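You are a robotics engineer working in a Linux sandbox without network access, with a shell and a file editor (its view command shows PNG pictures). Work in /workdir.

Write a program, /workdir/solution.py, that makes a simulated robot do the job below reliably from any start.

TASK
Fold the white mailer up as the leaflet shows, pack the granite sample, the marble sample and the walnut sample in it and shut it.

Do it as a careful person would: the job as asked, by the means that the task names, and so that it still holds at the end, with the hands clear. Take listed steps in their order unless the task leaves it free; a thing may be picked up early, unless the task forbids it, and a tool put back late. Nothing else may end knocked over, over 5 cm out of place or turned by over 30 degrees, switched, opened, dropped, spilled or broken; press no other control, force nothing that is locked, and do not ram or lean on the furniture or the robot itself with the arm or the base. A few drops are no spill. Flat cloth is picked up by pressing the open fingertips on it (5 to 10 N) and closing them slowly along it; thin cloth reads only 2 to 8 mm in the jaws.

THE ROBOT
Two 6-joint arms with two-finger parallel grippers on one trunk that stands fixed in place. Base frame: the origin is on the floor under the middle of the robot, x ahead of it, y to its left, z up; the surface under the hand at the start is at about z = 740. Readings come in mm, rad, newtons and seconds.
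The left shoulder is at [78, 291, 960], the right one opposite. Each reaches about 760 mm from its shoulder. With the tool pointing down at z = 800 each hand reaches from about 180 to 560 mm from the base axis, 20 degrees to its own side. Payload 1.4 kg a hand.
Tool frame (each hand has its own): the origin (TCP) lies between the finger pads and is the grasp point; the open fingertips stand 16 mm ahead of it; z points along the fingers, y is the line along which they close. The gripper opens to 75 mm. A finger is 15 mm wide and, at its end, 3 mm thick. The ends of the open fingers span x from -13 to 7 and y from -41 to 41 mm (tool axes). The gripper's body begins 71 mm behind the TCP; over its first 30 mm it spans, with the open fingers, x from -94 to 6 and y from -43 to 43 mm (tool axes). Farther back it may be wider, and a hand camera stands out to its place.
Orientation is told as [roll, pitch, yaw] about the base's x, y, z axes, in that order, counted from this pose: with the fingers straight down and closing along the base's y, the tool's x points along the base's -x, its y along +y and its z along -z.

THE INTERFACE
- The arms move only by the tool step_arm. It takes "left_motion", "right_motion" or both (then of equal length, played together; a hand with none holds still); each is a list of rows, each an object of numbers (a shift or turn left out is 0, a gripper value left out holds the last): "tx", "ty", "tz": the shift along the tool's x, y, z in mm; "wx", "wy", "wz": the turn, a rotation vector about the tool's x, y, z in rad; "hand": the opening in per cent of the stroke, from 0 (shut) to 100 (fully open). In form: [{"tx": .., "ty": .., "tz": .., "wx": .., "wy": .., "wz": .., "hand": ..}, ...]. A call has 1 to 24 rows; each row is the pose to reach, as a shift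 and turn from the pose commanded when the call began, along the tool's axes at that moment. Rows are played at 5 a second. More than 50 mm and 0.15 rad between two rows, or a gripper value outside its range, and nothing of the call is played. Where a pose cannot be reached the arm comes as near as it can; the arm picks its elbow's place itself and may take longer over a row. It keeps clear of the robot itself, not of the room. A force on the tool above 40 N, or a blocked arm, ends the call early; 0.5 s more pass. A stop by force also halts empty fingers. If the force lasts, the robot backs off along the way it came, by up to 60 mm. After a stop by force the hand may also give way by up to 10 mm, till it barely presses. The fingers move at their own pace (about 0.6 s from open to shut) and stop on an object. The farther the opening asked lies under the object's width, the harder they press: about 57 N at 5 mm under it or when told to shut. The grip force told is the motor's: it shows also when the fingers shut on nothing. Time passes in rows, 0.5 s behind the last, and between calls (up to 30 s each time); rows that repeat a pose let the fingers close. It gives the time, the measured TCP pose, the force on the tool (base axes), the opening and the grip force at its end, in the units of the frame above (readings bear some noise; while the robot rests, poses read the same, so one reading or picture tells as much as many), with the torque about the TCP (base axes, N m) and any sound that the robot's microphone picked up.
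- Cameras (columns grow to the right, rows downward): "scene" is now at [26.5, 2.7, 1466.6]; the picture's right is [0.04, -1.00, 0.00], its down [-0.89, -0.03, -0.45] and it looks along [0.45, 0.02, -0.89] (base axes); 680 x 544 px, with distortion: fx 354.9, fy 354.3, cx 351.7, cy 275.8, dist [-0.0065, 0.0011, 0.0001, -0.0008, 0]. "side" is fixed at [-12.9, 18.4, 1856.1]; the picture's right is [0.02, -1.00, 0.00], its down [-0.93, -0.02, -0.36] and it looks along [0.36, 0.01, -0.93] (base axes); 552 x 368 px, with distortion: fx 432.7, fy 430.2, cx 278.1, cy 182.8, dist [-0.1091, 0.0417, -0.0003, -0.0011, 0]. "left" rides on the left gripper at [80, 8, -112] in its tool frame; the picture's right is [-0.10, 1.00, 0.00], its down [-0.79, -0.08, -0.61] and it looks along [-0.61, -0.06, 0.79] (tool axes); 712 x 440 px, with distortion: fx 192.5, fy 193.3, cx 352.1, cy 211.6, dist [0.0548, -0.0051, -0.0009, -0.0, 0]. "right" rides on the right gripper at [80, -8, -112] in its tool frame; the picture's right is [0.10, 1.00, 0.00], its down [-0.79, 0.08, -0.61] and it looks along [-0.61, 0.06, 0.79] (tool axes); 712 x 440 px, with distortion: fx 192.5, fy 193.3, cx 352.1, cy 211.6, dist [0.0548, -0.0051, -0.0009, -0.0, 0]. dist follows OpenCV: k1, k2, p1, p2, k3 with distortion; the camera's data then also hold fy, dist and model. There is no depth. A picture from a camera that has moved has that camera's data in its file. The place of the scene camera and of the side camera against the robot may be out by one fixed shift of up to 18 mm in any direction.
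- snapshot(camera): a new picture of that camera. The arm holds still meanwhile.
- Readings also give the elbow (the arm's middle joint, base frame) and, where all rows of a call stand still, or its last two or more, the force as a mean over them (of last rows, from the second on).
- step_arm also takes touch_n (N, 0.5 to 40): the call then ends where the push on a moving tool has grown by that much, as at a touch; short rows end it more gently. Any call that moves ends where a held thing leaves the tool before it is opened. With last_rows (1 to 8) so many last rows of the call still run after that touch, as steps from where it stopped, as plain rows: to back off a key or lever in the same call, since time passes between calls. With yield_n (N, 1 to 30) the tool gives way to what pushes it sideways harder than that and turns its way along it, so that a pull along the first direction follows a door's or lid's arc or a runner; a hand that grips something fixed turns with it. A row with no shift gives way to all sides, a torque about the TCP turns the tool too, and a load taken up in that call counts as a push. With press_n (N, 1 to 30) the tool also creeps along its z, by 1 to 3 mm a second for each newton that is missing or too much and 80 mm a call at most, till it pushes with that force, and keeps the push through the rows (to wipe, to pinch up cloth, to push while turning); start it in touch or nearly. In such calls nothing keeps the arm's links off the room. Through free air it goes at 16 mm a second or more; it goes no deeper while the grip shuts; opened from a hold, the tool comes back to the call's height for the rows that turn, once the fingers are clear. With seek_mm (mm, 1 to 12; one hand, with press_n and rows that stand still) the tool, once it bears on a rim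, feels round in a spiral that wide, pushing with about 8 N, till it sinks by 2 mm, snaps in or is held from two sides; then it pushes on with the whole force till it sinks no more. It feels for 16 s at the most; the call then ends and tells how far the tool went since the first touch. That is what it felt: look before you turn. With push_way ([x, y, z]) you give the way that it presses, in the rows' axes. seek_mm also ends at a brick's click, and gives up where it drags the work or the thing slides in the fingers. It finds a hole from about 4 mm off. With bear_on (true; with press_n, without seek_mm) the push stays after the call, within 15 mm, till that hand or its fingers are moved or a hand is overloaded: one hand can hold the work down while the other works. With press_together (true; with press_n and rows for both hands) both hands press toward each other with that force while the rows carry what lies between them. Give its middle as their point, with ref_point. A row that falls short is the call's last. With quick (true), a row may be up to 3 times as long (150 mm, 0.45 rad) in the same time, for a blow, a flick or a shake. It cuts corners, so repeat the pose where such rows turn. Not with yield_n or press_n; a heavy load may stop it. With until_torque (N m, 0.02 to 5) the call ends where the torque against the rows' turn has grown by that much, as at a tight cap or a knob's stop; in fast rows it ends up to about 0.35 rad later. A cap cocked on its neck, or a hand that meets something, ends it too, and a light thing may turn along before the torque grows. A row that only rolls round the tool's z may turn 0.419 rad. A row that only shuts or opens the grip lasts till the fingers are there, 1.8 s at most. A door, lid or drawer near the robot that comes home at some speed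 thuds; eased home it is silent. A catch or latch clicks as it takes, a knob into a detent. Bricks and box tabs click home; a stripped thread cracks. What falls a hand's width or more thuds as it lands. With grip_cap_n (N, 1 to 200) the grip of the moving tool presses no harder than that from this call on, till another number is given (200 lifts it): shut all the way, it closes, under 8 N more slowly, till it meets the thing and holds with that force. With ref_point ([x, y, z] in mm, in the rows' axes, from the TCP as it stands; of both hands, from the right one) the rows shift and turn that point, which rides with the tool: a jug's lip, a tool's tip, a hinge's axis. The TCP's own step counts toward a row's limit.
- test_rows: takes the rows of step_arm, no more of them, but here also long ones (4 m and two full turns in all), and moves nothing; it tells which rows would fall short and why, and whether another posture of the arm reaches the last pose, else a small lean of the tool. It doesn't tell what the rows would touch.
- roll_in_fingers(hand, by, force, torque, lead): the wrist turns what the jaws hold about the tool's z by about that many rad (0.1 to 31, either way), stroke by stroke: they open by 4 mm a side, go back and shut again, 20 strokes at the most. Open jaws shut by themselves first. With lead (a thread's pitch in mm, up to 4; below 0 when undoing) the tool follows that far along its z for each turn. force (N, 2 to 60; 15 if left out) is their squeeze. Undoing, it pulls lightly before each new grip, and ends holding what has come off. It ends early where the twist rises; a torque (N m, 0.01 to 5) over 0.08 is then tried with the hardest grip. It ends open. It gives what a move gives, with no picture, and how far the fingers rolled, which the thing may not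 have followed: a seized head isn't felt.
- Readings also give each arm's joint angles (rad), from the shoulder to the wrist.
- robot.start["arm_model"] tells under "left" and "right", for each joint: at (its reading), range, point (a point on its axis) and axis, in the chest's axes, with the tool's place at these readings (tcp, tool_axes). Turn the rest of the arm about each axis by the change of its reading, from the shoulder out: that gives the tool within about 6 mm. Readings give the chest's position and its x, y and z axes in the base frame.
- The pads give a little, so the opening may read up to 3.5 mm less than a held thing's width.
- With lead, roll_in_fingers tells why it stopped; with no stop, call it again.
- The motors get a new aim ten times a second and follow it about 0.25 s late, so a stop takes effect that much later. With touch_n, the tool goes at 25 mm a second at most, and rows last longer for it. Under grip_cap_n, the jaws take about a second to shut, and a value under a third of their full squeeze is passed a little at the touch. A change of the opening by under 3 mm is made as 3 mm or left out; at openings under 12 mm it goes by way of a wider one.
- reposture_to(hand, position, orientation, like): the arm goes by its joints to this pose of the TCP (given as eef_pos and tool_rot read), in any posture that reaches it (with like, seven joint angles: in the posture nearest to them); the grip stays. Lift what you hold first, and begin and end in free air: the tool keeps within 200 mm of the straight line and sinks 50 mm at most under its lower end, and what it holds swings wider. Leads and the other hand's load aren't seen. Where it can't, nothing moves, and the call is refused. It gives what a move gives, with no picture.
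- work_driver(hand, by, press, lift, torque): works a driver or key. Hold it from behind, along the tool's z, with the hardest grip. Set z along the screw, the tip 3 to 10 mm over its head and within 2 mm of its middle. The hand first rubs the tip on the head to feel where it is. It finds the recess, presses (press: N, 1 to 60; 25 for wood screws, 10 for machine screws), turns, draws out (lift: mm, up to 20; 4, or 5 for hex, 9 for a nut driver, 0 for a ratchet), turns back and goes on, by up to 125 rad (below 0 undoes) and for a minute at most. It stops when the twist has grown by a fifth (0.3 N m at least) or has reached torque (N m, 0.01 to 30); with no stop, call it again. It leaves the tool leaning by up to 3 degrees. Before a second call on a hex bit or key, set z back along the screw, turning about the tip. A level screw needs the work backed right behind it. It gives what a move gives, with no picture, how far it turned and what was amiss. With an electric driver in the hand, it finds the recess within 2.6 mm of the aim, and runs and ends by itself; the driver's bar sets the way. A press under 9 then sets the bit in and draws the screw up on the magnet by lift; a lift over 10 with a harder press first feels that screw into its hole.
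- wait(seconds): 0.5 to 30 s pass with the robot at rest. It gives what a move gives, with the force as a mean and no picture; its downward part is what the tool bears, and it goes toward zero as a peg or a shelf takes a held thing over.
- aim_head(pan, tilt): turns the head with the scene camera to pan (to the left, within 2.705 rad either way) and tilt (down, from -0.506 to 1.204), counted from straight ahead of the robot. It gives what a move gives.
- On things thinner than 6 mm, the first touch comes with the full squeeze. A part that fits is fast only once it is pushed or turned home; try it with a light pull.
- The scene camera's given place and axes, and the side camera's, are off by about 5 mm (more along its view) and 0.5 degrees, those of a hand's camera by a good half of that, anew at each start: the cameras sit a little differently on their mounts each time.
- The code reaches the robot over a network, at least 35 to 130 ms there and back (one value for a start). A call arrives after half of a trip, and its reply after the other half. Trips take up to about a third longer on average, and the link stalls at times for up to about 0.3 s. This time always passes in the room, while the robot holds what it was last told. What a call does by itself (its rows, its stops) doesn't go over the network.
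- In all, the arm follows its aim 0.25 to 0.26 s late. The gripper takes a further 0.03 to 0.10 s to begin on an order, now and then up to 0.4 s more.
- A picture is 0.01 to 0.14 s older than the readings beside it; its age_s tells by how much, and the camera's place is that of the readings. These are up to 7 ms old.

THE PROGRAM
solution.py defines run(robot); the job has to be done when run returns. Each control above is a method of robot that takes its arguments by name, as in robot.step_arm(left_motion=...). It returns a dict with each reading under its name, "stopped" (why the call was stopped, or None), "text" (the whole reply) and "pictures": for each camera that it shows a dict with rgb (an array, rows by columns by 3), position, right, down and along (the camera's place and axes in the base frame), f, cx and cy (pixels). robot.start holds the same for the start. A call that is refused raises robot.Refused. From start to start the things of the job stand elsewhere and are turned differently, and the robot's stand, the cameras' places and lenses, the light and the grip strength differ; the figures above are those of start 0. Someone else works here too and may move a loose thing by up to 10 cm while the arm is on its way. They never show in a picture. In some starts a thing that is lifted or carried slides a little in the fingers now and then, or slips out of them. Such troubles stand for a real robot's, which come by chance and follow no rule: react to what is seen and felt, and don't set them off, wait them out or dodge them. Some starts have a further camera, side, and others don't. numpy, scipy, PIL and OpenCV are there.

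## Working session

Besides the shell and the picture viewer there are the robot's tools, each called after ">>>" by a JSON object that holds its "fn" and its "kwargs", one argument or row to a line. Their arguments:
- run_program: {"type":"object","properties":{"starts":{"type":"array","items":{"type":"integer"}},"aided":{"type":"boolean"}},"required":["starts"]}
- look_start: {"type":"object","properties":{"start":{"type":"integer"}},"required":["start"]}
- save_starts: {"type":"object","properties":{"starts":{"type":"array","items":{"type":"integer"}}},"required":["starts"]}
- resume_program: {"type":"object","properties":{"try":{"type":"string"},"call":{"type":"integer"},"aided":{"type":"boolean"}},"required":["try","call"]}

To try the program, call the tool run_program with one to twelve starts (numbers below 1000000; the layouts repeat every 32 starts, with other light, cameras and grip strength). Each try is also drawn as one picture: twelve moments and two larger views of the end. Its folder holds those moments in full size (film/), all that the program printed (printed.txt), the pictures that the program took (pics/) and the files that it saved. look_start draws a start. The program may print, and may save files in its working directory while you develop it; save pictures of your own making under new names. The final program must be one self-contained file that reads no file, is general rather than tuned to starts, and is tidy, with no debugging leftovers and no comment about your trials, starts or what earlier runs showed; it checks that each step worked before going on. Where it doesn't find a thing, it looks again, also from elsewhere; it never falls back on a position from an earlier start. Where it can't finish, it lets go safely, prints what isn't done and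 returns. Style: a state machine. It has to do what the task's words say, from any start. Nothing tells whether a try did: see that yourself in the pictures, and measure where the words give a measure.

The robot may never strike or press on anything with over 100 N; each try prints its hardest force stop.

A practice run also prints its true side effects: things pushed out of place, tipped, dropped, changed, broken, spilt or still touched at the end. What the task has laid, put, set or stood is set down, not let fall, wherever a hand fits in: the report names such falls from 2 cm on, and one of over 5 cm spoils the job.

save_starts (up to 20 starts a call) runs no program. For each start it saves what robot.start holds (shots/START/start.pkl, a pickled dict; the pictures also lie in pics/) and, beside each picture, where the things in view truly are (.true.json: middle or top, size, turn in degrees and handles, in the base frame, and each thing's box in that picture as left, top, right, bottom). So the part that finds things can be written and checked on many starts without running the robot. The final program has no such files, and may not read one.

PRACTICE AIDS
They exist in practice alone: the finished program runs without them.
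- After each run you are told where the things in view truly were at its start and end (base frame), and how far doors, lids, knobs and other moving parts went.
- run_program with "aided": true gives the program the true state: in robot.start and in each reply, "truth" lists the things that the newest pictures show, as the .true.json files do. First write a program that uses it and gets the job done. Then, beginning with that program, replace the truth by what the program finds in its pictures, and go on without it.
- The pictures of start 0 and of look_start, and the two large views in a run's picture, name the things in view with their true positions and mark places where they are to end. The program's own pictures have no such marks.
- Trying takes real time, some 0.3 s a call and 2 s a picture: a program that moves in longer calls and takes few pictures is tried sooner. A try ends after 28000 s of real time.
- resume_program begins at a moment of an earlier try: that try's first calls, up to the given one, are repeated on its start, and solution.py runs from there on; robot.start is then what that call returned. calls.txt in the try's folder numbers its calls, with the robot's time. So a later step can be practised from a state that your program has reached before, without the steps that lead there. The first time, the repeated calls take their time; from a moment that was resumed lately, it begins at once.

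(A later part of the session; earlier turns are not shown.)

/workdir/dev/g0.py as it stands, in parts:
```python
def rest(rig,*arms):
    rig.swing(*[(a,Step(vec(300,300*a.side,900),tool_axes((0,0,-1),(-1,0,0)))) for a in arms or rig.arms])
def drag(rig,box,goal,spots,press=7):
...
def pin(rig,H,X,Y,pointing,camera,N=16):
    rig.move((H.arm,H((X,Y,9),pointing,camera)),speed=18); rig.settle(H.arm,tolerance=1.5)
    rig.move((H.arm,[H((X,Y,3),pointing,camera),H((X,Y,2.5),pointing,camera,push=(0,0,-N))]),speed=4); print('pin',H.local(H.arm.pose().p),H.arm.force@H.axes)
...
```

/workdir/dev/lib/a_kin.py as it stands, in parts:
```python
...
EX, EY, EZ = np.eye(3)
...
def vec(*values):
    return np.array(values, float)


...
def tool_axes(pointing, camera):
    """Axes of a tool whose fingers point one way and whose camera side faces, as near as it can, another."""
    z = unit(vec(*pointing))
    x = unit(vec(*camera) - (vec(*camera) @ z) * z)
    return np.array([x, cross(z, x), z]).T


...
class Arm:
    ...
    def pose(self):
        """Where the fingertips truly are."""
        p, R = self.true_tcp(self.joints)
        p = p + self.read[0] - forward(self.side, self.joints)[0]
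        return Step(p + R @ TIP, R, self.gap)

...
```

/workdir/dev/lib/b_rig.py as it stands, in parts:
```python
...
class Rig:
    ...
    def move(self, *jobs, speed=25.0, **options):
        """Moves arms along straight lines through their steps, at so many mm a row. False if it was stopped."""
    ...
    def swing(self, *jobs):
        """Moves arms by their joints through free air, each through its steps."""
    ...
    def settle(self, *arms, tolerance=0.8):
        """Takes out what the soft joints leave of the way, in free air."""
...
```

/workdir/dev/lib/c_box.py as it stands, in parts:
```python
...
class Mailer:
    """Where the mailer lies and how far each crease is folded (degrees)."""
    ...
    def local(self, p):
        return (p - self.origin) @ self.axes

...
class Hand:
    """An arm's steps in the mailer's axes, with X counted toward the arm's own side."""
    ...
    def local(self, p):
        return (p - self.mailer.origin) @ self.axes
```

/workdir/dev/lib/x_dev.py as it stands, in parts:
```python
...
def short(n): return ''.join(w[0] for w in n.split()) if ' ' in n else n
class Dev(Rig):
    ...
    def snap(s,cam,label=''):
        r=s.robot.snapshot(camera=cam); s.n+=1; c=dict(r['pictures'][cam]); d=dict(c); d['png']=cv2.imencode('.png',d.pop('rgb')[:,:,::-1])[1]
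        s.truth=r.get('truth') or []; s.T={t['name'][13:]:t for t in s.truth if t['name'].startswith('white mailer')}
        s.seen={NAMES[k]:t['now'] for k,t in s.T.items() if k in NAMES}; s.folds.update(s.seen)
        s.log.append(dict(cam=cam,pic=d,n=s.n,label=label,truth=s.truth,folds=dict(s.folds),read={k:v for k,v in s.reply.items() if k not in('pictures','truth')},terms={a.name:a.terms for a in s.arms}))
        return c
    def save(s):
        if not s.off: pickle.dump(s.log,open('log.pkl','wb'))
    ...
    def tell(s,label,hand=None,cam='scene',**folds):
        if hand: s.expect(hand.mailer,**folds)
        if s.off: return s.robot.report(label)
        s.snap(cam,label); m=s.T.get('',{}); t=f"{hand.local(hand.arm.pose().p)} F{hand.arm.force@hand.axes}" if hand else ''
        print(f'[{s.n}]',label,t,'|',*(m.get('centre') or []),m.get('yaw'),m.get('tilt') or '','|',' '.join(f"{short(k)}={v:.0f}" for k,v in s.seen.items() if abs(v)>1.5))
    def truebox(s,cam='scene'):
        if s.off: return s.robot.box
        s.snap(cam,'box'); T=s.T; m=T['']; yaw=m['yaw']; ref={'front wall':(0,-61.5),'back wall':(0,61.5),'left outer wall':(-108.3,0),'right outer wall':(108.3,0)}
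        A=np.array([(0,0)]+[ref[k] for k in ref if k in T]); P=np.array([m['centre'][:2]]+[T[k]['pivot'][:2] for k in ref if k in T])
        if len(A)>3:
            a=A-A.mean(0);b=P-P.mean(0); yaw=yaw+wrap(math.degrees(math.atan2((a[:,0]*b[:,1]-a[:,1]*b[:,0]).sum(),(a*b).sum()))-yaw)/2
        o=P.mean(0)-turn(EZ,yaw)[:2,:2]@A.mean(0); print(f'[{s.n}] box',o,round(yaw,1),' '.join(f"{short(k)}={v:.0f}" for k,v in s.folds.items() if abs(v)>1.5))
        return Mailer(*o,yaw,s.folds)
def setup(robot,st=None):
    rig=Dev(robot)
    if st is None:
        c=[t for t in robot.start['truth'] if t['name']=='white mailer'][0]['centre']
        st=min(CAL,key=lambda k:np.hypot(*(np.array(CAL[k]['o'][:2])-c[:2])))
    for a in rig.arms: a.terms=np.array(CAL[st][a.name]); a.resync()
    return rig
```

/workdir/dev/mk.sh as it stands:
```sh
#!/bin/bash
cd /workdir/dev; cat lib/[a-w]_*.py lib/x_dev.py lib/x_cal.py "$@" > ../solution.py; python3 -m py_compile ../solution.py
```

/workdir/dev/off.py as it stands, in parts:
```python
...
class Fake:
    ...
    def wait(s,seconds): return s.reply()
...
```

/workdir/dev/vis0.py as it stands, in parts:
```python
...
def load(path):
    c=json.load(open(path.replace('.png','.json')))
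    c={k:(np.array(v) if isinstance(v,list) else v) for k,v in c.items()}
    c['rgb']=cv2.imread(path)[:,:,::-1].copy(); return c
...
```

```bash
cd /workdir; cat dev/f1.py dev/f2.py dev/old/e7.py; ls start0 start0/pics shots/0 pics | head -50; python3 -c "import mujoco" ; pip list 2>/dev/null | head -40
```

```text
def rest(rig,*arms):
    rig.swing(*[(a,Step(vec(300,300*a.side,900),tool_axes((0,0,-1),(-1,0,0)))) for a in arms or rig.arms])
def drag(rig,box,goal,spots,press=7):
    def step(arm,t,Z,N=0,drive=0):
        m=lambda t:Mailer(*(box.origin+(goal.origin-box.origin)*t)[:2],box.yaw+wrap(goal.yaw-box.yaw)*t).at(*spots[arm],Z)
        return arm.leaned(Step(m(t),tool_axes((0,-.35*arm.side,-1),(-1,.3*arm.side,0)),0,-N*EZ+drive*unit(m(t+.01)-m(t))))
    rig.swing(*[(a,step(a,0,50)) for a in spots]); rig.move(*[(a,step(a,0,8)) for a in spots],speed=15); rig.settle(*spots)
    rig.move(*[(a,[step(a,0,2),step(a,0,2,press)]) for a in spots],speed=4); print('press',[a.force for a in spots])
    n=max(4,int(max(np.linalg.norm(step(a,1,0).p-step(a,0,0).p) for a in spots)/8))
    rig.move(*[(a,[step(a,i/n,2,press,.55*press) for i in range(n+1)]) for a in spots],speed=50); print('lag',[(a.aim.p-a.pose().p,a.force) for a in spots])
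    rig.move(*[(a,[step(a,1,2,press),step(a,1,4),step(a,1,50)]) for a in spots],speed=15)
def pin(rig,H,X,Y,pointing,camera,N=16):
    rig.move((H.arm,H((X,Y,9),pointing,camera)),speed=18); rig.settle(H.arm,tolerance=1.5)
    rig.move((H.arm,[H((X,Y,3),pointing,camera),H((X,Y,2.5),pointing,camera,push=(0,0,-N))]),speed=4); print('pin',H.local(H.arm.pose().p),H.arm.force@H.axes)
def unpin(rig,H,dx=0,dy=0,dz=70):
    a=H.arm.aim._replace(push=np.zeros(3)); rig.move((H.arm,[a,a._replace(p=a.p+6*EZ),a._replace(p=a.p+H.axes@(dx,dy,dz))]),speed=15)
def back_wall(rig,box):
    W,H=Hand(rig.right,box),Hand(rig.left,box); A=W.arm; C=(0,-1,0); t=lambda l,c='scene',**k:rig.tell(l,W,c,**k)
    hp,hc=(-.25,.62,-.75),(1,0,0)
    rig.swing((H.arm,H((45,-20,60),hp,hc)),(A,W((162,186,50),(0,0,-1),C)))
    pin(rig,H,45,-20,hp,hc)
    rig.move((A,W((162,186,6),(0,0,-1),C)),speed=15); rig.settle(A)
    rig.move((A,[W((161,186,0),(0,0,-1),C,push=(0,0,-4)),W((152,186,0),(0,0,-1),C,push=(-3,0,-3)),W((152,186,1),(0,0,-1),C,push=(-3,0,0)),W((151,185,16),(0,0,-1),C,push=(-3,0,0))]),speed=3); t('lift','right')
    def arc(X,r,a,p,off=5,push=(0,0,0)): return W((X,61.5+r*cosd(a)+off*sind(a),1.5+r*sind(a)-off*cosd(a)),(-cosd(p),0,-sind(p)),C,push=push)
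    rig.move((A,[arc(146,122,14,70,0,(-2,0,0)),arc(135,120,20,55,0)]),speed=4); t('20','right',back=10,right_wing=30)
    rig.move((A,[arc(120,110,35,45),arc(105,95,50,42)]),speed=6); t('50',back=45,right_wing=30)
    rig.move((A,[arc(95,75,65,42),arc(92,57,80,42),arc(90,54,95,42)]),speed=6); t('95',back=95,right_wing=10)
    rig.move((A,[arc(90,54,110,42),arc(90,54,125,42),arc(90,54,138,42)]),speed=6); t('138',back=138)
    rig.wait(5)
    rig.move((A,[arc(90,54,120,42),arc(90,54,100,42),arc(90,54,70,42,10),arc(200,54,70,42,10)]),speed=12); t('released',back=80)
    unpin(rig,H,20,-30)
def run(robot):
    rig=setup(robot)
    try:
        rest(rig); box=rig.truebox()
        drag(rig,box,Mailer(375,0,-90),{rig.left:(-140,0),rig.right:(140,0)}); rest(rig); box=rig.truebox()
        back_wall(rig,box); rest(rig); box=rig.truebox()
    finally: rig.save()
def front_wall(rig,box):
    W,H=Hand(rig.right,box),Hand(rig.left,box); A=W.arm; C=(1,0,0); t=lambda l,c='scene',**k:rig.tell(l,W,c,**k)
    hp,hc=(-.45,.25,-1),(1,0,0); P=(-.4,0,-1); X=65
    rig.swing((H.arm,H((55,28,60),hp,hc)),(A,W((X,-135,50),P,C)))
    pin(rig,H,55,28,hp,hc,22)
    rig.move((A,W((X,-135,7),P,C)),speed=15); rig.settle(A)
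    def arc(r,a,off=0,push=0,lean=0,d=None):
        return W((X,-61.5-r*cosd(a)-off*sind(a),1.5+r*sind(a)-off*cosd(a)),(-.4,lean,-1),C,push=(0,push,0))
    rig.move((A,[W((X,-134,2),P,C,push=(0,0,-4)),W((X,-126,2),P,C,push=(0,5,-4)),W((X,-126,2),P,C,push=(0,7,0))]),speed=3); t('push','right')
    rig.move((A,[arc(65,8,0,7)]),speed=3); t('8','right',front=8)
    rig.move((A,[arc(65,20,0,5),arc(64,30,0,3,.2)]),speed=4); t('30','right',front=30)
    rig.move((A,[arc(55,45,4,2,.3),arc(52,65,4,0,.3),arc(52,90,4,0,.3)]),speed=6); t('90',front=90); print('  lag',W.local(A.pose().p)-W.local(A.aim.p))
    rig.move((A,[arc(52,a,4,0,.3) for a in(105,120,138)]),speed=6); t('138',front=138); print('  lag',W.local(A.pose().p)-W.local(A.aim.p))
    rig.wait(5)
    rig.move((A,[arc(52,a,4,0,.3) for a in(120,100,80,60)]),speed=12); t('released',front=80)
    for back in (50,20):
        rig.move((A,[W((X,-100,90),P,C),W((X,-40,90),P,C),W((X,-40,45),P,C)]+[arc(52,a,-5,0,-.1) for a in range(90,back-1,-10)]),speed=12); t('back %d'%back,front=back)
        rig.wait(4); rig.move((A,[arc(52,a,-5,0,-.1) for a in range(back,115,15)]+[W((X,-40,90),P,C)]),speed=12); t('free',front=80)
    rig.move((A,[W((X,-120,90),P,C),arc(52,50,15,0,.3)]+[arc(52,a,4,0,.3) for a in(70,90,105,120,142)]),speed=10); t('again',front=138); rig.wait(5)
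    rig.move((A,[arc(52,a,4,0,.3) for a in(120,100,80,60)]),speed=12); t('released',front=80)
    # ear backwards, then in
    def ear(r,e,off,lean=.5,Z=22):
        n=vec(sind(e),-cosd(e),0)*np.sign(off)
        return W((105+r*cosd(e)+off*sind(e),-66+r*sind(e)-off*cosd(e),Z),-n*lean-EZ,(1,-.3,0))
    rig.move((A,[W((X,-100,100),P,C),ear(45,0,-20,.3,100),ear(45,0,-20,.3)]+[ear(45,e,-4,.3) for e in(0,-15,-30,-45)]),speed=10); t('ear -45',right_front_ear=-45); rig.wait(4)
    rig.move((A,[ear(45,0,-20,.3),ear(45,0,-20,.3,100)]),speed=12); t('free',right_front_ear=0)
    rig.move((A,[ear(45,-30,20,.4,100),ear(45,-30,20,.4)]+[ear(45,e,4,.4) for e in(0,20,45)]),speed=10); t('ear 45',right_front_ear=45)
    rig.move((A,[ear(45,e,4,.4) for e in(70,90)]),speed=8); t('ear 90',right_front_ear=90)
    rig.move((A,[ear(45,e,4,.4) for e in(115,140)]),speed=8); t('ear 140',right_front_ear=140); print('  lag',W.local(A.pose().p)-W.local(A.aim.p)); rig.wait(5)
    rig.move((A,[ear(45,e,4,.4) for e in(115,90,60)]+[ear(45,60,10,.4,100)]),speed=12); t('free',right_front_ear=80)
    unpin(rig,H,20,0,90)
def run(robot):
    rig=setup(robot)
    try:
        rest(rig); box=rig.truebox()
        drag(rig,box,Mailer(385,6,-91),{rig.left:(-140,0),rig.right:(140,0)}); rest(rig); box=rig.truebox()
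        front_wall(rig,box); rest(rig); box=rig.truebox()
    finally: rig.save()
def run(robot):
    rig,L,R,B=setup(robot,which(robot))
    try:
        TL=B.tool([.6,.3,-1],x=[0,-1,0]); T=lambda t:B.tool([-sind(t),0,-cosd(t)],x=[0,-1,0]); TR=T(45)
        rig.move((L,(B(-70,0,40),TL,0)),(R,(B(255,0,40),T(0),0)))
        rig.move((L,(B(-70,0,-4),TL)),speed=10); print('holder',B.loc(L.pose()[0]),B.M.T@L.force)
        for t,z,o in ((0,-1,8),(0,-3,4),(0,-3,8),(0,-5,8),(15,-3,8),(15,-5,12),(25,-4,8)):
            rig.move((R,[(B(255,0,15),T(t)),(B(252,0,6),T(t))]),speed=10); rig.settle(R); s=f'{t} {z} {o}:'
            for w,sp in (((251,z),3),((243-o,z),3),((243-o,12),2)):
                rig.move((R,(B(w[0],0,w[1]),T(t))),speed=sp); s+=f' {B.loc(R.pose()[0])[::2]} F{(B.M.T@R.force)[::2]}'
            print(s,[ang(rig,'ro','right')])
            rig.move((R,(B(258,0,12),T(t))),speed=10)
        tell(rig,'end'); 
        rig.move((R,[(B(255,0,15),T(0)),(B(252,0,6),T(0))]),speed=10); rig.settle(R)
        rig.move((R,[(B(251,0,-4),T(0)),(B(235,0,-4),T(0)),(B(235,0,14),T(5)),(B(230,0,28),T(30)),(B(225,0,35),T(45)),(B(205,0,40),T(45))]),speed=3)
        arc=lambda r,a:(B(108+r*cosd(a),0,1.5+r*sind(a)),TR)
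        rig.move((R,[arc(105,30),arc(100,45),arc(90,60),arc(55,75)]),speed=8)
        if ang(rig,'ro','right')<30: return
        for w in (0,5,10,30,60,120):
            rig.move((R,[arc(50,90),arc(50,100)]),speed=8); a=ang(rig,'ro','right')
            for i in range(0,w,30): robot.wait(seconds=min(30,w))
            rig.move((R,[arc(50,90),arc(55,60),arc(70,35)]),speed=10); print(w,a,ang(rig,'ro','right'),rig.last['clock'])
            rig.move((R,[arc(55,60)]),speed=10)
        for pk in (110,130,150,170):
            rig.move((R,[arc(50,a) for a in range(90,pk+1,10)]),speed=8); a=ang(rig,'ro','right')
            rig.move((R,[arc(50,a) for a in range(pk,59,-15)]+[arc(70,35)]),speed=10); print('peak',a,ang(rig,'ro','right'),rig.last['clock'])
            rig.move((R,[arc(55,60)]),speed=10)
    finally: rig.save()
pics:

shots/0:
pics
start.pkl

start0:
pics

start0/pics:
000_left.json
000_left.png
000_right.json
000_right.png
000_scene.json
000_scene.png
000_side.json
000_side.png
```

View /workdir/start0/pics/000_scene.png

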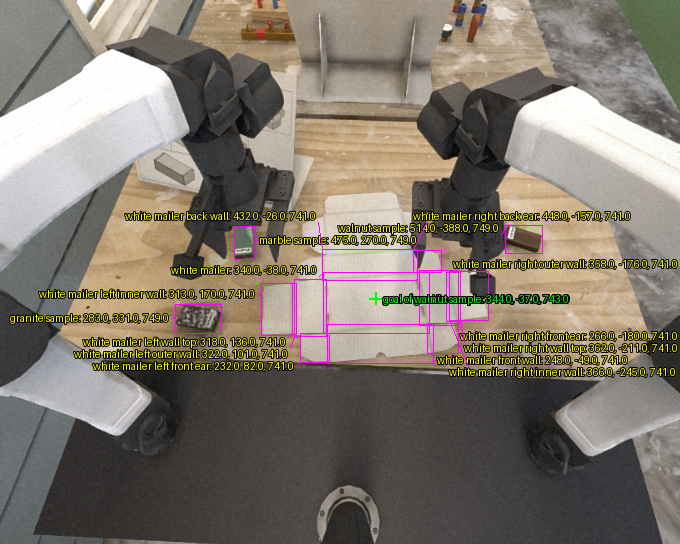

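```bash
cd /workdir; cat > dev/f4.py <<'EOF'
def scoop(rig,W,name,flap,E,n,P,C,g=0,depth=4,over=8,gap=7,rise=12):
    A=W.arm; E=vec(*E,0); n=vec(*n,0)
    if not rig.off:
        pr=print; rig.snap('scene'); b=rig.truebox(); W=Hand(A,b)
    R=tool_axes(P,C); y=R[:,1]*np.sign(R[:,1]@n); off=y*g/2
    S=lambda d,Z:W(E+n*d+off+Z*EZ,P,C,g); s=name
    def st(snap=True):
        if rig.off: return ''
        if snap: rig.snap(A.name,name)
        p=W.local(A.pose().p)-off-E; F=A.force@W.axes
        return f" ({p@n:.1f},{p[2]:.1f} F{F@n:.0f},{F[2]:.0f})"+(f"{rig.seen.get(flap)}" if snap else '')
    rig.move((A,[A.aim._replace(p=A.aim.p+[0,0,15]),S(-gap,25),S(-gap,7)]),speed=12); rig.settle(A)
    rig.move((A,[S(-gap,-depth)]),speed=3); s+=st(False)
    rig.move((A,[S(over,-depth)]),speed=4); s+=st(False)
    rig.move((A,[S(over,1)]),speed=2); s+=st()
    rig.move((A,[S(over,6)]),speed=2); s+=st()
    rig.move((A,[S(over,rise)]),speed=2); s+=st()
    print(s,{short(k):v for k,v in rig.folds.items() if abs(v)>1.5}); rig.move((A,[S(0,6),S(-gap-3,8),S(-gap-3,30)]),speed=6)
    if rig.off: rig.tell(name)
def run(robot):
    rig=setup(robot)
    try:
        rest(rig); box=rig.truebox()
        drag(rig,box,Mailer(395,6,-91),{rig.left:(-140,0),rig.right:(140,0)}); rest(rig); box=rig.truebox()
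        W,H=Hand(rig.right,box),Hand(rig.left,box); A=W.arm; hp,hc=(-.4,.1,-1),(.3,-1,0); V=(0,0,-1)
        rig.swing((H.arm,H((80,25,60),hp,hc)),(A,W((75,-135,50),V,(1,0,0))))
        pin(rig,H,80,25,hp,hc,20)
        f=lambda nm,P,**k:scoop(rig,W,nm,'front',(75,-124.7),(0,1),P,(1,0,0),**k)
        f('v4/6',V,over=6); f('v5/12',V,depth=5,over=12); f('t15',(0,.27,-1),over=8); f('open10',(0,.18,-1),g=50,over=8)
        rig.move((A,W((172,-90,40),V,(0,-1,0))))
        e=lambda nm,P,**k:scoop(rig,W,nm,'right front ear',(163.7,-90),(-1,0),P,(0,-1,0),**k)
        e('ear v',V,over=6); e('ear t15',(-.27,0,-1),over=6)
        rig.move((A,W((165,186,40),V,(0,-1,0))))
        w=lambda nm,P,**k:scoop(rig,W,nm,'right wing',(152,190),(-1,0),P,(0,-1,0),**k)
        w('wing v',V,over=6); w('wing t15',(-.27,0,-1),over=8,depth=5); w('wing open',(-.18,0,-1),g=50,over=8,depth=5)
        rig.tell('end')
    finally: rig.save()
EOF
dev/mk.sh g0.py f4.py; python3 dev/off.py 385 0 -90
```

```text
press [array([0., 0., 0.]), array([0., 0., 0.])]
lag [(array([-7.2, -7.8,  4.7]), array([0., 0., 0.])), (array([-6.2, -0.5,  2.6]), array([0., 0., 0.]))]
pin [ 95.4  17.2 -13.8] [0. 0. 0.]
v4/6 {}
v4/6 [[0.28, 0.06, -0.96], [0.02, -0.05, -1.0]]
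v5/12 {}
v5/12 [[0.28, 0.06, -0.96], [0.02, -0.05, -1.0]]
t15 {}
t15 [[0.28, 0.06, -0.96], [0.03, 0.21, -0.98]]
open10 {}
open10 [[0.28, 0.06, -0.96], [0.02, 0.13, -0.99]]
ear v {}
ear v [[0.28, 0.06, -0.96], [-0.0, -0.06, -1.0]]
ear t15 {}
ear t15 [[0.28, 0.06, -0.96], [-0.27, -0.06, -0.96]]
wing v {}
wing v [[0.28, 0.06, -0.96], [-0.08, 0.2, -0.98]]
wing t15 {}
wing t15 [[0.28, 0.06, -0.96], [-0.33, 0.14, -0.93]]
wing open {}
wing open [[0.28, 0.06, -0.96], [-0.27, 0.19, -0.95]]
end [[0.28, 0.06, -0.96], [-0.27, 0.19, -0.95]]
rows 390
```

>>> {"fn": "run_program", "kwargs": {
  "starts": [0],
  "aided": true
}}

```text
start 0: the program ran to its end; ended at 138 s after 139 calls; force stops 0; side effects: sample box is still touched; picture: runs/019_start0/film.png
truly, at the start (base frame, mm): white mailer middle [340.0, -38.0, 741.0], turned -83.0 degrees; granite sample middle [283.0, 331.0, 749.0], turned -8.0 degrees; white mailer inside top [344.0, -37.0, 743.0], turned -83.0 degrees; marble sample middle [475.0, 270.0, 749.0], turned -80.0 degrees; walnut sample middle [514.0, -388.0, 749.0], turned 160.0 degrees; white mailer right front ear middle [266.0, -180.0, 741.0], turned to -0.0 degrees (shut 90.0, open 0.0); white mailer right outer wall middle [358.0, -176.0, 741.0], turned to 0.0 degrees (shut 90.0, open 0.0); white mailer right wall top middle [362.0, -211.0, 741.0], turned to 0.0 degrees (shut 90.0, open 0.0); white mailer front wall middle [248.0, -49.0, 741.0], turned to 0.0 degrees (shut 90.0, open 0.0); white mailer left inner wall middle [313.0, 170.0, 741.0], turned to 0.0 degrees (shut 90.0, open 0.0); white mailer right inner wall middle [366.0, -245.0, 741.0], turned to 0.0 degrees (shut 90.0, open 0.0); white mailer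 left wall top middle [318.0, 136.0, 741.0], turned to 0.0 degrees (shut 90.0, open 0.0); white mailer left outer wall middle [322.0, 101.0, 741.0], turned to 0.0 degrees (shut 90.0, open 0.0); white mailer right back ear middle [448.0, -157.0, 741.0], turned to 0.0 degrees (shut 90.0, open 0.0); white mailer left front ear middle [232.0, 82.0, 741.0], turned to -0.0 degrees (shut 90.0, open 0.0); white mailer back wall middle [432.0, -26.0, 741.0], turned to -0.0 degrees (shut 90.0, open 0.0)
truly, at the end (base frame, mm): white mailer middle [383.0, -3.0, 741.0], turned -89.0 degrees; granite sample middle [283.0, 331.0, 749.0], turned -8.0 degrees; white mailer inside top [387.0, -3.0, 743.0], turned -89.0 degrees; marble sample middle [475.0, 270.0, 749.0], turned -80.0 degrees; walnut sample middle [514.0, -388.0, 749.0], turned 160.0 degrees; white mailer right lid wing middle [570.0, -121.0, 742.0], turned to 1.4 degrees (shut 90.0, open 0.0); white mailer left outer wall middle [381.0, 137.0, 742.0], turned to 0.0 degrees (shut 90.0, open 0.0); white mailer left back ear middle [473.0, 131.0, 742.0], turned to 0.0 degrees (shut 90.0, open 0.0); white mailer left wall top middle [381.0, 172.0, 742.0], turned to 0.1 degrees (shut 90.0, open 0.0); white mailer right back ear middle [477.0, -134.0, 742.0], turned to 0.0 degrees (shut 90.0, open 0.0); white mailer back wall middle [476.0, -2.0, 741.0], turned to -0.0 degrees (shut 90.0, open 0.0); white mailer left front ear middle [290.0, 128.0, 742.0], turned to 0.0 degrees (shut 90.0, open 0.0); white mailer left inner wall middle [380.0, 206.0, 742.0], turned to -0.0 degrees (shut 90.0, open 0.0); white mailer front wall middle [291.0, -4.0, 742.0], turned to 0.9 degrees (shut 90.0, open 0.0); white mailer lid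 middle [568.0, 0.0, 742.0], turned to 0.0 degrees (shut 90.0, open 0.0); white mailer left lid wing middle [567.0, 120.0, 742.0], turned to 0.0 degrees (shut 90.0, open 0.0)
truly, parts that move: white mailer right front ear turns from 90 (shut) to 0 (open) degrees: -0 at the start, -0.1 to 5.3 on the way, 1.3 at the end; white mailer right outer wall turns from 90 (shut) to 0 (open) degrees: 0 at the start, 0 to 0 on the way, -0 at the end; white mailer right wall top turns from 90 (shut) to 0 (open) degrees: 0 at the start, 0 to 0.1 on the way, 0.1 at the end; white mailer front wall turns from 90 (shut) to 0 (open) degrees: 0 at the start, 0 to 3.9 on the way, 0.9 at the end; white mailer left inner wall turns from 90 (shut) to 0 (open) degrees: 0 at the start, 0 to 0 on the way, -0 at the end; white mailer right inner wall turns from 90 (shut) to 0 (open) degrees: 0 at the start, 0 to 0 on the way, -0 at the end; white mailer left wall top turns from 90 (shut) to 0 (open) degrees: 0 at the start, 0 to 0.1 on the way, 0.1 at the end; white mailer left outer wall turns from 90 (shut) to 0 (open) degrees: 0 at the start, 0 to 0 on the way, 0 at the end
[2] box [340.  -37.6] -82.8 
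press [array([ 0. ,  1.2, 10.2]), array([ 2.2, -1.5, 10.4])]
lag [(array([ 8.4,  0. , -0.9]), array([-4.6, -0.9,  6.6])), (array([ 7.9,  3.7, -0.1]), array([-5.7, -3.4,  8.5]))]
[10] box [382.4  -1.5] -89.8 
pin [81.9 23.5  1.2] [ 2.7  1.5 24.5]
[16] box [382.4  -1.4] -89.8 
v4/6 (-6.7,-0.7 F-1,9) (-5.4,-0.8 F-5,11) (0.2,0.6 F-2,-1)0.1 (3.4,6.1 F3,-3)1.2 (5.4,11.7 F-1,-1)1.2 {}
[30] box [382.4  -1.6] -89.8 
v5/12 (-7.0,-1.0 F-2,14) (-4.9,-0.9 F-7,13) (0.9,-0.0 F-5,-1)1.2 (1.6,3.3 F-3,-3)3.9 (9.6,10.7 F0,-2)0.8 {}
[43] box [383.4  -2. ] -89.1 
t15 (-6.9,-0.3 F-1,12) (-5.2,-0.7 F-13,25) (-5.2,0.1 F-8,9)0.8 (0.1,3.3 F-2,-2)0.7 (6.8,10.6 F-0,-2)0.7 {}
[58] box [383.4  -2.2] -89.1 
open10 (-7.5,-0.2 F0,11) (-4.9,-1.6 F-3,11) (2.1,0.1 F-2,1)0.7 (2.2,3.8 F-0,-2)2.9 (6.4,10.8 F0,-1)1.1 {}
[74] box [383.4  -2.4] -89.1 
ear v (-6.9,-1.2 F-1,8) (-4.1,-1.1 F-6,10) (0.1,0.4 F-1,-2)0.4 (0.5,5.2 F-2,-2)5.3 (3.3,11.3 F0,-1)-0.1 {}
[86] box [383.4  -2.4] -89.1 
ear t15 (-6.6,-0.9 F-1,10) (-5.1,-0.9 F-9,17) (0.4,0.9 F-2,1)-0.1 (3.2,5.2 F-1,-1)1.3 (6.2,11.7 F-0,-2)1.3 {}
[101] box [383.4  -2.6] -89.2 
wing v (-7.1,-0.8 F-0,7) (-4.2,-0.7 F-6,6) (0.2,0.3 F-1,2)-0.0 (0.2,2.2 F-2,-2)1.1 (3.1,9.5 F-0,-1)0.7 {}
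[114] box [383.4  -2.8] -89.1 
wing t15 (-5.2,-1.1 F-1,8) (-2.7,-1.1 F-7,10) (-0.9,-0.2 F-4,4)0.7 (0.7,2.2 F-3,2)2.4 (0.6,8.1 F-2,-2)4.3 {'rw': 4.3}
[128] box [383.4  -3.1] -89.1 
wing open (-6.4,1.1 F-0,11) (-3.3,-0.4 F-6,12) (2.1,1.6 F-1,3)0.6 (2.3,2.7 F-2,-1)0.7 (2.4,6.3 F-1,-3)3.2 {'rw': 3.2}
[139] end  | 383.0 -3.0 741.0 -89.0  |
```

```bash
cd /workdir; cat > dev/f5.py <<'EOF'
import io,contextlib
def qbox(rig):
    with contextlib.redirect_stdout(io.StringIO()): return rig.truebox()
def scoop(rig,W,name,flap,E,n,P,C,g=0,depth=4,over=8,gap=6,zs=(2,4,6,8,10,13,17),speed=2,hold=None):
    A=W.arm; E=vec(*E,0); n=vec(*n,0); W=Hand(A,qbox(rig))
    R=tool_axes(P,C); y=R[:,1]*np.sign(R[:,1]@n); off=y*g/2
    S=lambda d,Z:W(E+n*d+off+Z*EZ,P,C,g); s=name
    def st():
        if rig.off: return ''
        rig.snap(A.name,name); p=W.local(A.pose().p)-off-E
        return f" ({p@n:.1f},{p[2]:.1f}){rig.seen.get(flap)}"
    rig.move((A,[A.aim._replace(p=A.aim.p+[0,0,15]),S(-gap,25),S(-gap,7)]),speed=12); rig.settle(A)
    rig.move((A,[S(-gap,-depth),S(over*.5,-depth),S(over,-depth*.5),S(over,0)]),speed=3); s+=st()
    for z in zs:
        rig.move((A,[S(over,z)]),speed=speed); s+=st()
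        if z==hold: rig.wait(4); s+=' wait'+st()
        if not rig.off and z>8 and rig.seen.get(flap,0)<1.5: break
    print(s); rig.move((A,[S(0,6),S(-gap-3,8),S(-gap-3,30)]),speed=6)
    if rig.off: rig.tell(name)
def run(robot):
    rig=setup(robot,0)
    try:
        box=rig.truebox()
        W,H=Hand(rig.right,box),Hand(rig.left,box); A=W.arm; hp,hc=(-.4,.1,-1),(.3,-1,0); V=(0,0,-1)
        rig.swing((H.arm,H((80,25,60),hp,hc)),(A,W((75,-135,50),V,(1,0,0))))
        pin(rig,H,80,25,hp,hc,22)
        f=lambda nm,P,C=(1,0,0),**k:scoop(rig,W,nm,'front',(60,-124.7),(0,1),P,C,**k)
        f('v12',V,over=12,hold=6); f('v20',V,over=20,hold=6); f('fast',V,over=14,zs=(20,),speed=20)
        f('t15',(0,.27,-1),over=12,depth=3); f('open10',(0,.18,-1),g=50,over=16,hold=6); f('open22',(0,.4,-1),g=50,over=10,depth=3); f('openfast',(0,.18,-1),g=50,over=14,zs=(20,),speed=20)
        rig.tell('end')
    finally: rig.save()
EOF
dev/mk.sh g0.py f5.py; python3 dev/off.py 385 0 -90 | tail -3; head -14 runs/019_start0/calls.txt | cut -c1-150
```

```text
openfast [[0.27, 0.05, -0.96], [0.03, 0.13, -0.99]]
end [[0.27, 0.05, -0.96], [0.03, 0.13, -0.99]]
rows 275
1 2.8 s step_arm
2 2.9 s snapshot
3 5.5 s step_arm
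4 6.6 s step_arm
5 7.4 s step_arm
6 8.8 s step_arm
7 11.6 s step_arm
8 13.5 s step_arm
9 16.3 s step_arm
10 16.4 s snapshot
11 19.8 s step_arm
12 20.9 s step_arm
13 21.7 s step_arm
14 23.5 s step_arm
```

>>> {"fn": "resume_program", "kwargs": {
  "try": "019_start0",
  "call": 9,
  "aided": true
}}

```text
start 0: the program ran to its end; ended at 123 s after 114 calls; force stops 0; side effects: sample box is still touched; picture: runs/020_start0/film.png
truly, at the start (base frame, mm): white mailer middle [340.0, -38.0, 741.0], turned -83.0 degrees; granite sample middle [283.0, 331.0, 749.0], turned -8.0 degrees; white mailer inside top [344.0, -37.0, 743.0], turned -83.0 degrees; marble sample middle [475.0, 270.0, 749.0], turned -80.0 degrees; walnut sample middle [514.0, -388.0, 749.0], turned 160.0 degrees; white mailer right front ear middle [266.0, -180.0, 741.0], turned to -0.0 degrees (shut 90.0, open 0.0); white mailer right outer wall middle [358.0, -176.0, 741.0], turned to 0.0 degrees (shut 90.0, open 0.0); white mailer right wall top middle [362.0, -211.0, 741.0], turned to 0.0 degrees (shut 90.0, open 0.0); white mailer front wall middle [248.0, -49.0, 741.0], turned to 0.0 degrees (shut 90.0, open 0.0); white mailer left inner wall middle [313.0, 170.0, 741.0], turned to 0.0 degrees (shut 90.0, open 0.0); white mailer right inner wall middle [366.0, -245.0, 741.0], turned to 0.0 degrees (shut 90.0, open 0.0); white mailer left wall top middle [318.0, 136.0, 741.0], turned to 0.0 degrees (shut 90.0, open 0.0); white mailer left outer wall middle [322.0, 101.0, 741.0], turned to 0.0 degrees (shut 90.0, open 0.0); white mailer right back ear middle [448.0, -157.0, 741.0], turned to 0.0 degrees (shut 90.0, open 0.0); white mailer left front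 ear middle [232.0, 82.0, 741.0], turned to -0.0 degrees (shut 90.0, open 0.0); white mailer back wall middle [432.0, -26.0, 741.0], turned to -0.0 degrees (shut 90.0, open 0.0)
truly, at the end (base frame, mm): white mailer middle [388.0, -5.0, 741.0], turned -87.0 degrees; granite sample middle [283.0, 331.0, 749.0], turned -8.0 degrees; white mailer inside top [392.0, -4.0, 743.0], turned -87.0 degrees; marble sample middle [475.0, 270.0, 749.0], turned -80.0 degrees; walnut sample middle [514.0, -388.0, 749.0], turned 160.0 degrees; white mailer left outer wall middle [380.0, 135.0, 742.0], turned to 0.0 degrees (shut 90.0, open 0.0); white mailer front wall middle [296.0, -10.0, 742.0], turned to 0.8 degrees (shut 90.0, open 0.0); white mailer left back ear middle [472.0, 133.0, 742.0], turned to 0.0 degrees (shut 90.0, open 0.0); white mailer right front ear middle [304.0, -142.0, 742.0], turned to 0.0 degrees (shut 90.0, open 0.0); white mailer left wall top middle [378.0, 170.0, 742.0], turned to 0.1 degrees (shut 90.0, open 0.0); white mailer back wall middle [481.0, 1.0, 742.0], turned to 0.0 degrees (shut 90.0, open 0.0); white mailer left front ear middle [289.0, 122.0, 742.0], turned to 0.0 degrees (shut 90.0, open 0.0); white mailer left inner wall middle [376.0, 204.0, 742.0], turned to -0.0 degrees (shut 90.0, open 0.0); white mailer right outer wall middle [396.0, -144.0, 742.0], turned to 0.0 degrees (shut 90.0, open 0.0); white mailer left lid wing middle [567.0, 126.0, 742.0], turned to 0.0 degrees (shut 90.0, open 0.0); white mailer right wall top middle [398.0, -179.0, 742.0], turned to 0.1 degrees (shut 90.0, open 0.0)
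truly, parts that move: white mailer right front ear turns from 90 (shut) to 0 (open) degrees: -0 at the start, -0 to -0 on the way, 0 at the end; white mailer right outer wall turns from 90 (shut) to 0 (open) degrees: 0 at the start, 0 to 0 on the way, 0 at the end; white mailer right wall top turns from 90 (shut) to 0 (open) degrees: 0 at the start, 0 to 0.1 on the way, 0.1 at the end; white mailer front wall turns from 90 (shut) to 0 (open) degrees: 0 at the start, 0 to 6 on the way, 0.8 at the end; white mailer left inner wall turns from 90 (shut) to 0 (open) degrees: 0 at the start, 0 to 0 on the way, -0 at the end; white mailer right inner wall turns from 90 (shut) to 0 (open) degrees: 0 at the start, 0 to 0 on the way, -0 at the end; white mailer left wall top turns from 90 (shut) to 0 (open) degrees: 0 at the start, 0 to 0.1 on the way, 0.1 at the end; white mailer left outer wall turns from 90 (shut) to 0 (open) degrees: 0 at the start, 0 to 0 on the way, 0 at the end
[1] box [382.4  -1.5] -89.8 
pin [81.5 22.5  0.5] [ 4.8  0.2 26.9]
v12 (1.0,0.2)0.0 (1.1,0.9)0.6 (1.2,2.6)2.0 (1.6,5.0)3.3 wait (1.6,4.9)3.3 (7.0,8.3)0.9 (8.7,9.6)0.9
v20 (1.5,-0.3)0.8 (3.6,0.5)0.8 (4.5,2.1)2.0 (5.4,3.7)3.4 wait (6.1,4.1)3.6 (6.4,5.8)5.0 (8.7,8.5)0.7
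fast (1.3,0.2)0.7 (11.5,18.1)0.8
t15 (-3.9,-0.3)0.8 (-3.8,0.0)0.8 (0.9,1.5)0.7 (1.5,1.7)0.5 (1.4,3.5)0.8 (8.3,7.4)0.7
open10 (3.4,-1.3)0.7 (3.4,-0.9)0.7 (3.7,0.4)1.6 (3.6,2.3)3.3 wait (3.8,2.5)3.5 (4.1,3.5)4.3 (4.2,5.4)6.0 (11.7,11.3)0.5
open22 (-3.3,-0.9)0.5 (-3.2,-0.8)0.5 (2.7,1.8)0.5 (3.0,3.1)0.5 (6.7,7.2)0.3 (8.9,9.5)0.3
openfast (3.0,-1.0)0.3 (10.6,17.0)0.8
[114] end  | 388.0 -5.0 741.0 -87.0  |
```

```bash
cd /workdir; cat runs/012_start0/printed.txt | cut -c1-200; python3 - <<'EOF'
import pickle,numpy as np
np.set_printoptions(precision=1,suppress=True)
for run in ('012_start0','012_start12'):
  log=pickle.load(open(f'runs/{run}/log.pkl','rb'))
  for e in log:
    T={t['name'][13:]:t.get('now') for t in e['truth']}
    if (T.get('right outer wall') or 0)>10:
        r=e['read']; print(T['right outer wall'],r['right_contact_force'],r['right_ft_torque'],r['right_eef_pos'],'L',r['left_contact_force'])
EOF
```

```text
holder [-62.9   2.2   3.6] [-4.7 -1.2 12.9]
0 -1 8: [250.2  -0.4] F[-0.4  1.8] [248.2  -1. ] F[4.9 2.6] [247.5  10.6] F[ 4.  -1.8] [2.6]
0 -3 4: [251.3  -1. ] F[0.5 5.4] [249.   -1.2] F[4.2 1.1] [248.2  10.5] F[ 3.9 -1. ] [3.5]
0 -3 8: [250.3  -1.6] F[1.3 7.5] [248.2  -1.3] F[6.3 6.3] [247.8   9.6] F[ 4.9 -2.1] [2.4]
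0 -5 8: [251.3  -1.8] F[ 0.4 11.8] [249.1  -1.7] F[6.2 9.8] [247.7  10.7] F[ 5.2 -2.1] [2.7]
15 -3 8: [250.7  -0.8] F[0.8 5.7] [248.7  -1.5] F[ 8.1 14.7] [247.9   7.6] F[ 4.4 -2. ] [3.0]
15 -5 12: [251.   -1.4] F[ 1.2 10.2] [248.6  -1.9] F[10.4 16.5] [247.4   6.6] F[ 7.3 -1.8] [2.6]
25 -4 8: [250.8  -0.6] F[-0.3  7.2] [248.7  -1.3] F[11.1 18.3] [247.9   6.2] F[ 4.1 -1.6] [2.6]
[57] end | [344.0, -45.0, 741.0] -83.0  | rt=1 ri=1 | unseen LID T rbe lw rw
0 109.7 52.6 85.6
5 110.5 62.4 96.7
10 109.6 62.8 112.7
30 109.6 63.0 148.8
60 109.8 63.3 215.3
120 110.0 63.6 343.1
peak 119.3 65.7 349.5
peak 136.8 72.4 357.4
peak 142.8 79.0 366.7
   [111] ['stopped in row 19 (left hand): the force on the tool passed its limit at 40 N (the readings are from after the stop); the commanded pose is now the measured one']
peak 139.2 81.7 377.3
90.4 [-0.5, -1.1, 6.1] [0.0, -0.02, 0.02] [358.9, -164.9, 815.5] L [-1.0, 3.7, 8.9]
109.7 [2.9, -2.8, -1.5] [0.06, -0.01, 0.01] [356.2, -148.1, 804.0] L [-1.6, 3.7, 9.1]
52.6 [3.0, -0.2, 0.6] [-0.05, 0.09, -0.02] [366.0, -209.4, 796.0] L [-1.0, 3.9, 9.7]
110.5 [3.0, -1.7, -0.7] [-0.01, -0.02, 0.04] [356.2, -148.2, 801.4] L [-1.6, 3.6, 8.7]
62.4 [-4.2, 1.4, 1.4] [-0.04, 0.01, -0.03] [365.1, -209.3, 795.5] L [-1.2, 4.0, 9.1]
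109.6 [4.3, -2.4, -2.1] [0.05, 0.0, -0.06] [356.1, -149.0, 801.4] L [-0.4, 4.0, 9.2]
62.8 [1.9, -1.1, -1.3] [0.0, 0.05, 0.01] [365.2, -210.0, 796.0] L [-1.0, 2.7, 9.6]
109.6 [-0.6, -1.2, 0.9] [-0.03, -0.01, 0.0] [355.5, -149.0, 801.7] L [-0.5, 3.8, 8.8]
63.0 [0.9, 0.6, -1.5] [0.02, -0.03, -0.01] [365.7, -210.7, 796.1] L [-1.5, 3.7, 8.4]
109.8 [2.8, -2.3, -0.8] [0.0, -0.06, 0.01] [356.9, -148.7, 802.1] L [-1.1, 3.3, 9.2]
63.3 [-3.0, 0.5, 0.2] [-0.02, -0.03, -0.04] [365.6, -208.8, 795.9] L [-0.8, 2.6, 8.2]
110.0 [2.4, -1.2, -0.7] [-0.02, -0.05, 0.02] [356.4, -149.3, 800.9] L [-1.4, 1.8, 8.6]
63.6 [-3.1, 1.6, 1.5] [0.0, -0.05, -0.04] [364.7, -209.5, 795.9] L [-0.8, 2.5, 6.8]
119.3 [3.5, -1.3, -0.9] [-0.07, 0.03, 0.02] [354.7, -141.1, 799.4] L [-1.5, 2.2, 6.7]
65.7 [-3.4, 1.6, 1.2] [0.01, 0.0, -0.04] [364.8, -209.8, 796.8] L [-1.2, 1.7, 7.4]
136.8 [0.4, -2.0, 3.2] [-0.12, -0.01, 0.07] [352.8, -126.3, 791.8] L [-0.5, 1.0, 6.8]
72.4 [-4.2, 2.4, 1.0] [0.0, -0.01, 0.0] [365.0, -210.0, 796.2] L [0.3, 0.6, 7.6]
142.8 [3.6, -21.0, 20.2] [0.04, -0.26, 0.1] [349.7, -120.3, 785.7] L [-1.1, 4.1, 10.5]
79.0 [-2.0, 1.0, 0.4] [-0.01, -0.02, -0.04] [364.8, -209.7, 796.2] L [-1.5, 4.1, 9.5]
139.2 [0.8, -1.9, 4.7] [-0.07, -0.06, 0.04] [348.8, -115.0, 789.2] L [-1.4, 1.6, 2.3]
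81.7 [-2.8, 0.1, 0.4] [0.01, -0.02, 0.0] [365.2, -210.2, 795.2] L [-0.4, 1.4, 1.7]
82.9 [1.8, -2.3, 4.9] [0.08, 0.06, -0.02] [440.9, -141.1, 811.6] L [-2.4, 2.6, 9.1]
100.8 [-0.8, -2.5, 1.4] [-0.03, 0.03, 0.01] [442.4, -123.4, 800.7] L [-0.5, 2.9, 9.2]
47.6 [-4.2, 1.0, 0.8] [-0.09, 0.01, -0.03] [436.8, -188.2, 790.7] L [-1.1, 3.7, 8.4]
101.0 [-3.1, -2.0, 1.3] [0.01, 0.01, 0.01] [441.7, -123.3, 800.4] L [-0.4, 3.2, 9.1]
56.4 [0.0, 0.4, 0.7] [-0.04, -0.01, -0.02] [436.8, -187.0, 790.4] L [-0.5, 3.2, 9.9]
103.4 [0.3, -1.1, 0.7] [0.02, 0.01, 0.02] [441.9, -121.4, 800.0] L [-0.3, 3.6, 8.5]
59.0 [-3.5, 0.9, 0.8] [-0.01, -0.01, 0.0] [436.9, -187.4, 789.9] L [-1.1, 3.8, 8.3]
102.6 [0.3, -2.3, -0.4] [0.02, -0.02, 0.03] [440.8, -121.9, 799.7] L [-0.5, 2.5, 8.4]
59.0 [-3.5, 0.9, 1.0] [-0.07, 0.02, -0.01] [436.5, -187.3, 791.4] L [-0.6, 3.6, 9.1]
102.9 [0.6, -2.0, -0.5] [-0.02, 0.03, -0.01] [441.1, -121.9, 800.1] L [-1.3, 2.5, 8.1]
59.2 [-5.7, 1.6, 2.3] [0.09, -0.07, -0.03] [435.7, -187.7, 790.2] L [-1.8, 3.7, 8.6]
103.2 [-0.7, -1.7, 1.8] [-0.02, 0.06, 0.07] [441.9, -121.7, 800.3] L [-1.0, 2.4, 8.2]
59.3 [-1.3, -0.1, 1.2] [-0.06, -0.01, -0.03] [436.6, -187.6, 790.9] L [-1.2, 3.9, 7.6]
112.7 [0.5, -0.5, 1.3] [-0.05, 0.03, 0.03] [442.2, -113.5, 799.1] L [0.4, 1.6, 7.8]
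61.3 [2.6, 0.0, -1.2] [-0.06, 0.02, -0.05] [436.7, -185.9, 789.9] L [-0.8, 2.7, 7.6]
132.6 [-3.4, -3.0, 1.2] [0.01, 0.0, 0.05] [443.9, -98.0, 790.2] L [-0.1, 1.5, 7.8]
68.5 [-3.4, 0.0, 1.2] [-0.04, -0.03, -0.01] [436.3, -187.1, 791.7] L [-1.0, 3.0, 6.8]
142.0 [-3.7, -12.6, 13.9] [-0.13, -0.02, 0.0] [443.0, -89.5, 782.8] L [0.1, 3.2, 8.8]
76.6 [-2.5, 1.0, 0.7] [-0.02, 0.0, -0.01] [436.6, -187.1, 790.5] L [-0.3, 3.2, 8.7]
142.7 [-0.7, -20.3, 23.3] [-0.09, -0.11, -0.03] [443.7, -81.7, 779.8] L [-0.9, 6.6, 11.4]
81.4 [-0.4, -0.2, 0.3] [-0.03, 0.03, -0.02] [436.5, -186.1, 789.9] L [-0.3, 4.1, 9.1]
```

```bash
cd /workdir; python3 - <<'EOF'
import pickle,numpy as np
log=pickle.load(open(f'runs/020_start0/log.pkl','rb'))
for e in log:
    if e['cam']=='right' and e['label'] in('v12','v20','open10'):
        r=e['read']; print(e['label'],e['folds']['front'],r['right_contact_force'],r['right_ft_torque'],r['right_eef_pos'],r['right_tool_rot'],r['right_finger_gap'],'L',r['left_contact_force'],e['n'])
print([t for t in e['truth'] if 'front wall' in t['name']])
EOF
```

```text
v12 0.0 [-5.2, -0.9, 0.1] [0.04, -0.02, 0.01] [263.3, -69.6, 757.9] [0.096, 0.033, 1.611] 0.0 L [-0.5, 3.6, 26.2] 12
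v12 0.6 [-3.2, 0.5, -1.5] [0.06, -0.03, 0.0] [263.4, -69.4, 758.6] [0.098, 0.033, 1.611] 0.0 L [0.2, 3.9, 26.8] 14
v12 2.0 [-2.2, -0.2, -2.7] [0.06, 0.06, -0.01] [263.5, -69.5, 760.3] [0.098, 0.033, 1.611] 0.0 L [-0.7, 3.9, 26.6] 16
v12 3.3 [0.9, 2.8, -3.4] [0.08, 0.02, -0.01] [263.9, -69.7, 762.7] [0.096, 0.033, 1.611] 0.0 L [-0.1, 3.0, 26.8] 18
v12 3.3 [-1.4, 1.4, -1.8] [0.02, 0.06, -0.01] [263.9, -69.8, 762.6] [0.096, 0.033, 1.611] 0.0 L [0.2, 4.3, 26.4] 20
v12 0.9 [2.5, 3.6, -1.1] [-0.01, 0.06, -0.06] [269.0, -68.8, 765.7] [0.072, 0.032, 1.614] 0.0 L [0.4, 4.5, 26.4] 22
v12 0.9 [0.9, 2.1, -0.9] [0.02, 0.05, -0.03] [270.6, -68.4, 766.9] [0.065, 0.028, 1.618] 0.0 L [0.7, 4.2, 26.2] 24
v20 0.8 [-6.9, -1.3, 4.9] [0.13, 0.06, -0.01] [264.6, -70.1, 757.5] [0.136, 0.018, 1.602] 0.0 L [0.5, 3.0, 26.3] 31
v20 0.8 [-4.6, 1.7, 0.0] [0.14, 0.08, -0.03] [266.6, -71.5, 758.3] [0.129, 0.025, 1.604] 0.0 L [-0.3, 4.2, 25.4] 33
v20 2.0 [-2.5, 2.7, -5.1] [0.11, 0.09, -0.02] [267.5, -72.5, 759.9] [0.124, 0.026, 1.609] 0.0 L [-0.3, 4.6, 25.8] 35
v20 3.4 [-4.2, 0.6, -5.0] [0.06, 0.13, -0.06] [268.4, -72.7, 761.5] [0.122, 0.03, 1.609] 0.0 L [0.2, 3.7, 26.0] 37
v20 3.6 [-3.5, 0.5, -2.6] [0.06, 0.04, -0.03] [269.1, -73.6, 761.9] [0.118, 0.035, 1.611] 0.0 L [0.8, 2.7, 25.2] 39
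v20 5.0 [-2.2, -0.6, -3.9] [0.1, 0.08, -0.05] [269.3, -73.5, 763.6] [0.117, 0.035, 1.612] 0.0 L [1.0, 3.7, 25.9] 41
v20 0.7 [0.6, 0.7, -3.2] [0.01, 0.08, -0.02] [271.5, -72.8, 766.2] [0.103, 0.035, 1.614] 0.0 L [0.3, 3.8, 26.3] 43
open10 0.7 [-3.7, -1.2, 5.2] [0.06, 0.18, -0.01] [296.1, -76.0, 758.8] [-0.07, 0.028, 1.665] 50.4 L [0.5, 2.7, 24.4] 72
open10 0.7 [-1.2, 1.8, -0.2] [0.05, 0.17, -0.03] [296.1, -75.8, 759.2] [-0.072, 0.028, 1.665] 50.4 L [1.2, 3.0, 24.8] 74
open10 1.6 [-1.9, 0.1, -1.5] [0.1, 0.07, 0.0] [296.4, -75.6, 760.5] [-0.072, 0.028, 1.665] 50.4 L [0.8, 4.7, 26.0] 76
open10 3.3 [-3.0, -0.6, -3.2] [0.09, 0.06, -0.01] [296.3, -75.7, 762.4] [-0.073, 0.028, 1.665] 50.4 L [0.2, 3.1, 24.9] 78
open10 3.5 [-2.8, -0.2, -2.8] [0.1, 0.08, -0.01] [296.5, -76.0, 762.6] [-0.073, 0.03, 1.665] 50.4 L [-0.1, 4.1, 25.2] 80
open10 4.3 [-2.9, -0.2, -2.7] [0.13, 0.05, 0.01] [296.8, -76.1, 763.6] [-0.075, 0.03, 1.667] 50.4 L [0.4, 2.2, 24.6] 82
open10 6.0 [-2.2, 0.5, -3.9] [0.1, 0.03, -0.03] [296.9, -76.1, 765.4] [-0.075, 0.03, 1.667] 50.4 L [1.1, 2.8, 25.1] 84
open10 0.5 [0.7, 0.0, -1.6] [-0.03, 0.07, -0.03] [304.0, -74.9, 771.0] [-0.106, 0.033, 1.67] 50.2 L [0.9, 2.9, 25.1] 86
[{'name': 'white mailer front wall', 'centre': [296.0, -10.0, 742.0], 'moves': 'turns', 'axis': [-0.06, 1.0, 0.0], 'pivot': [327.0, -8.0, 741.0], 'now': 0.8, 'shut_open': [90.0, 0.0]}]
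```

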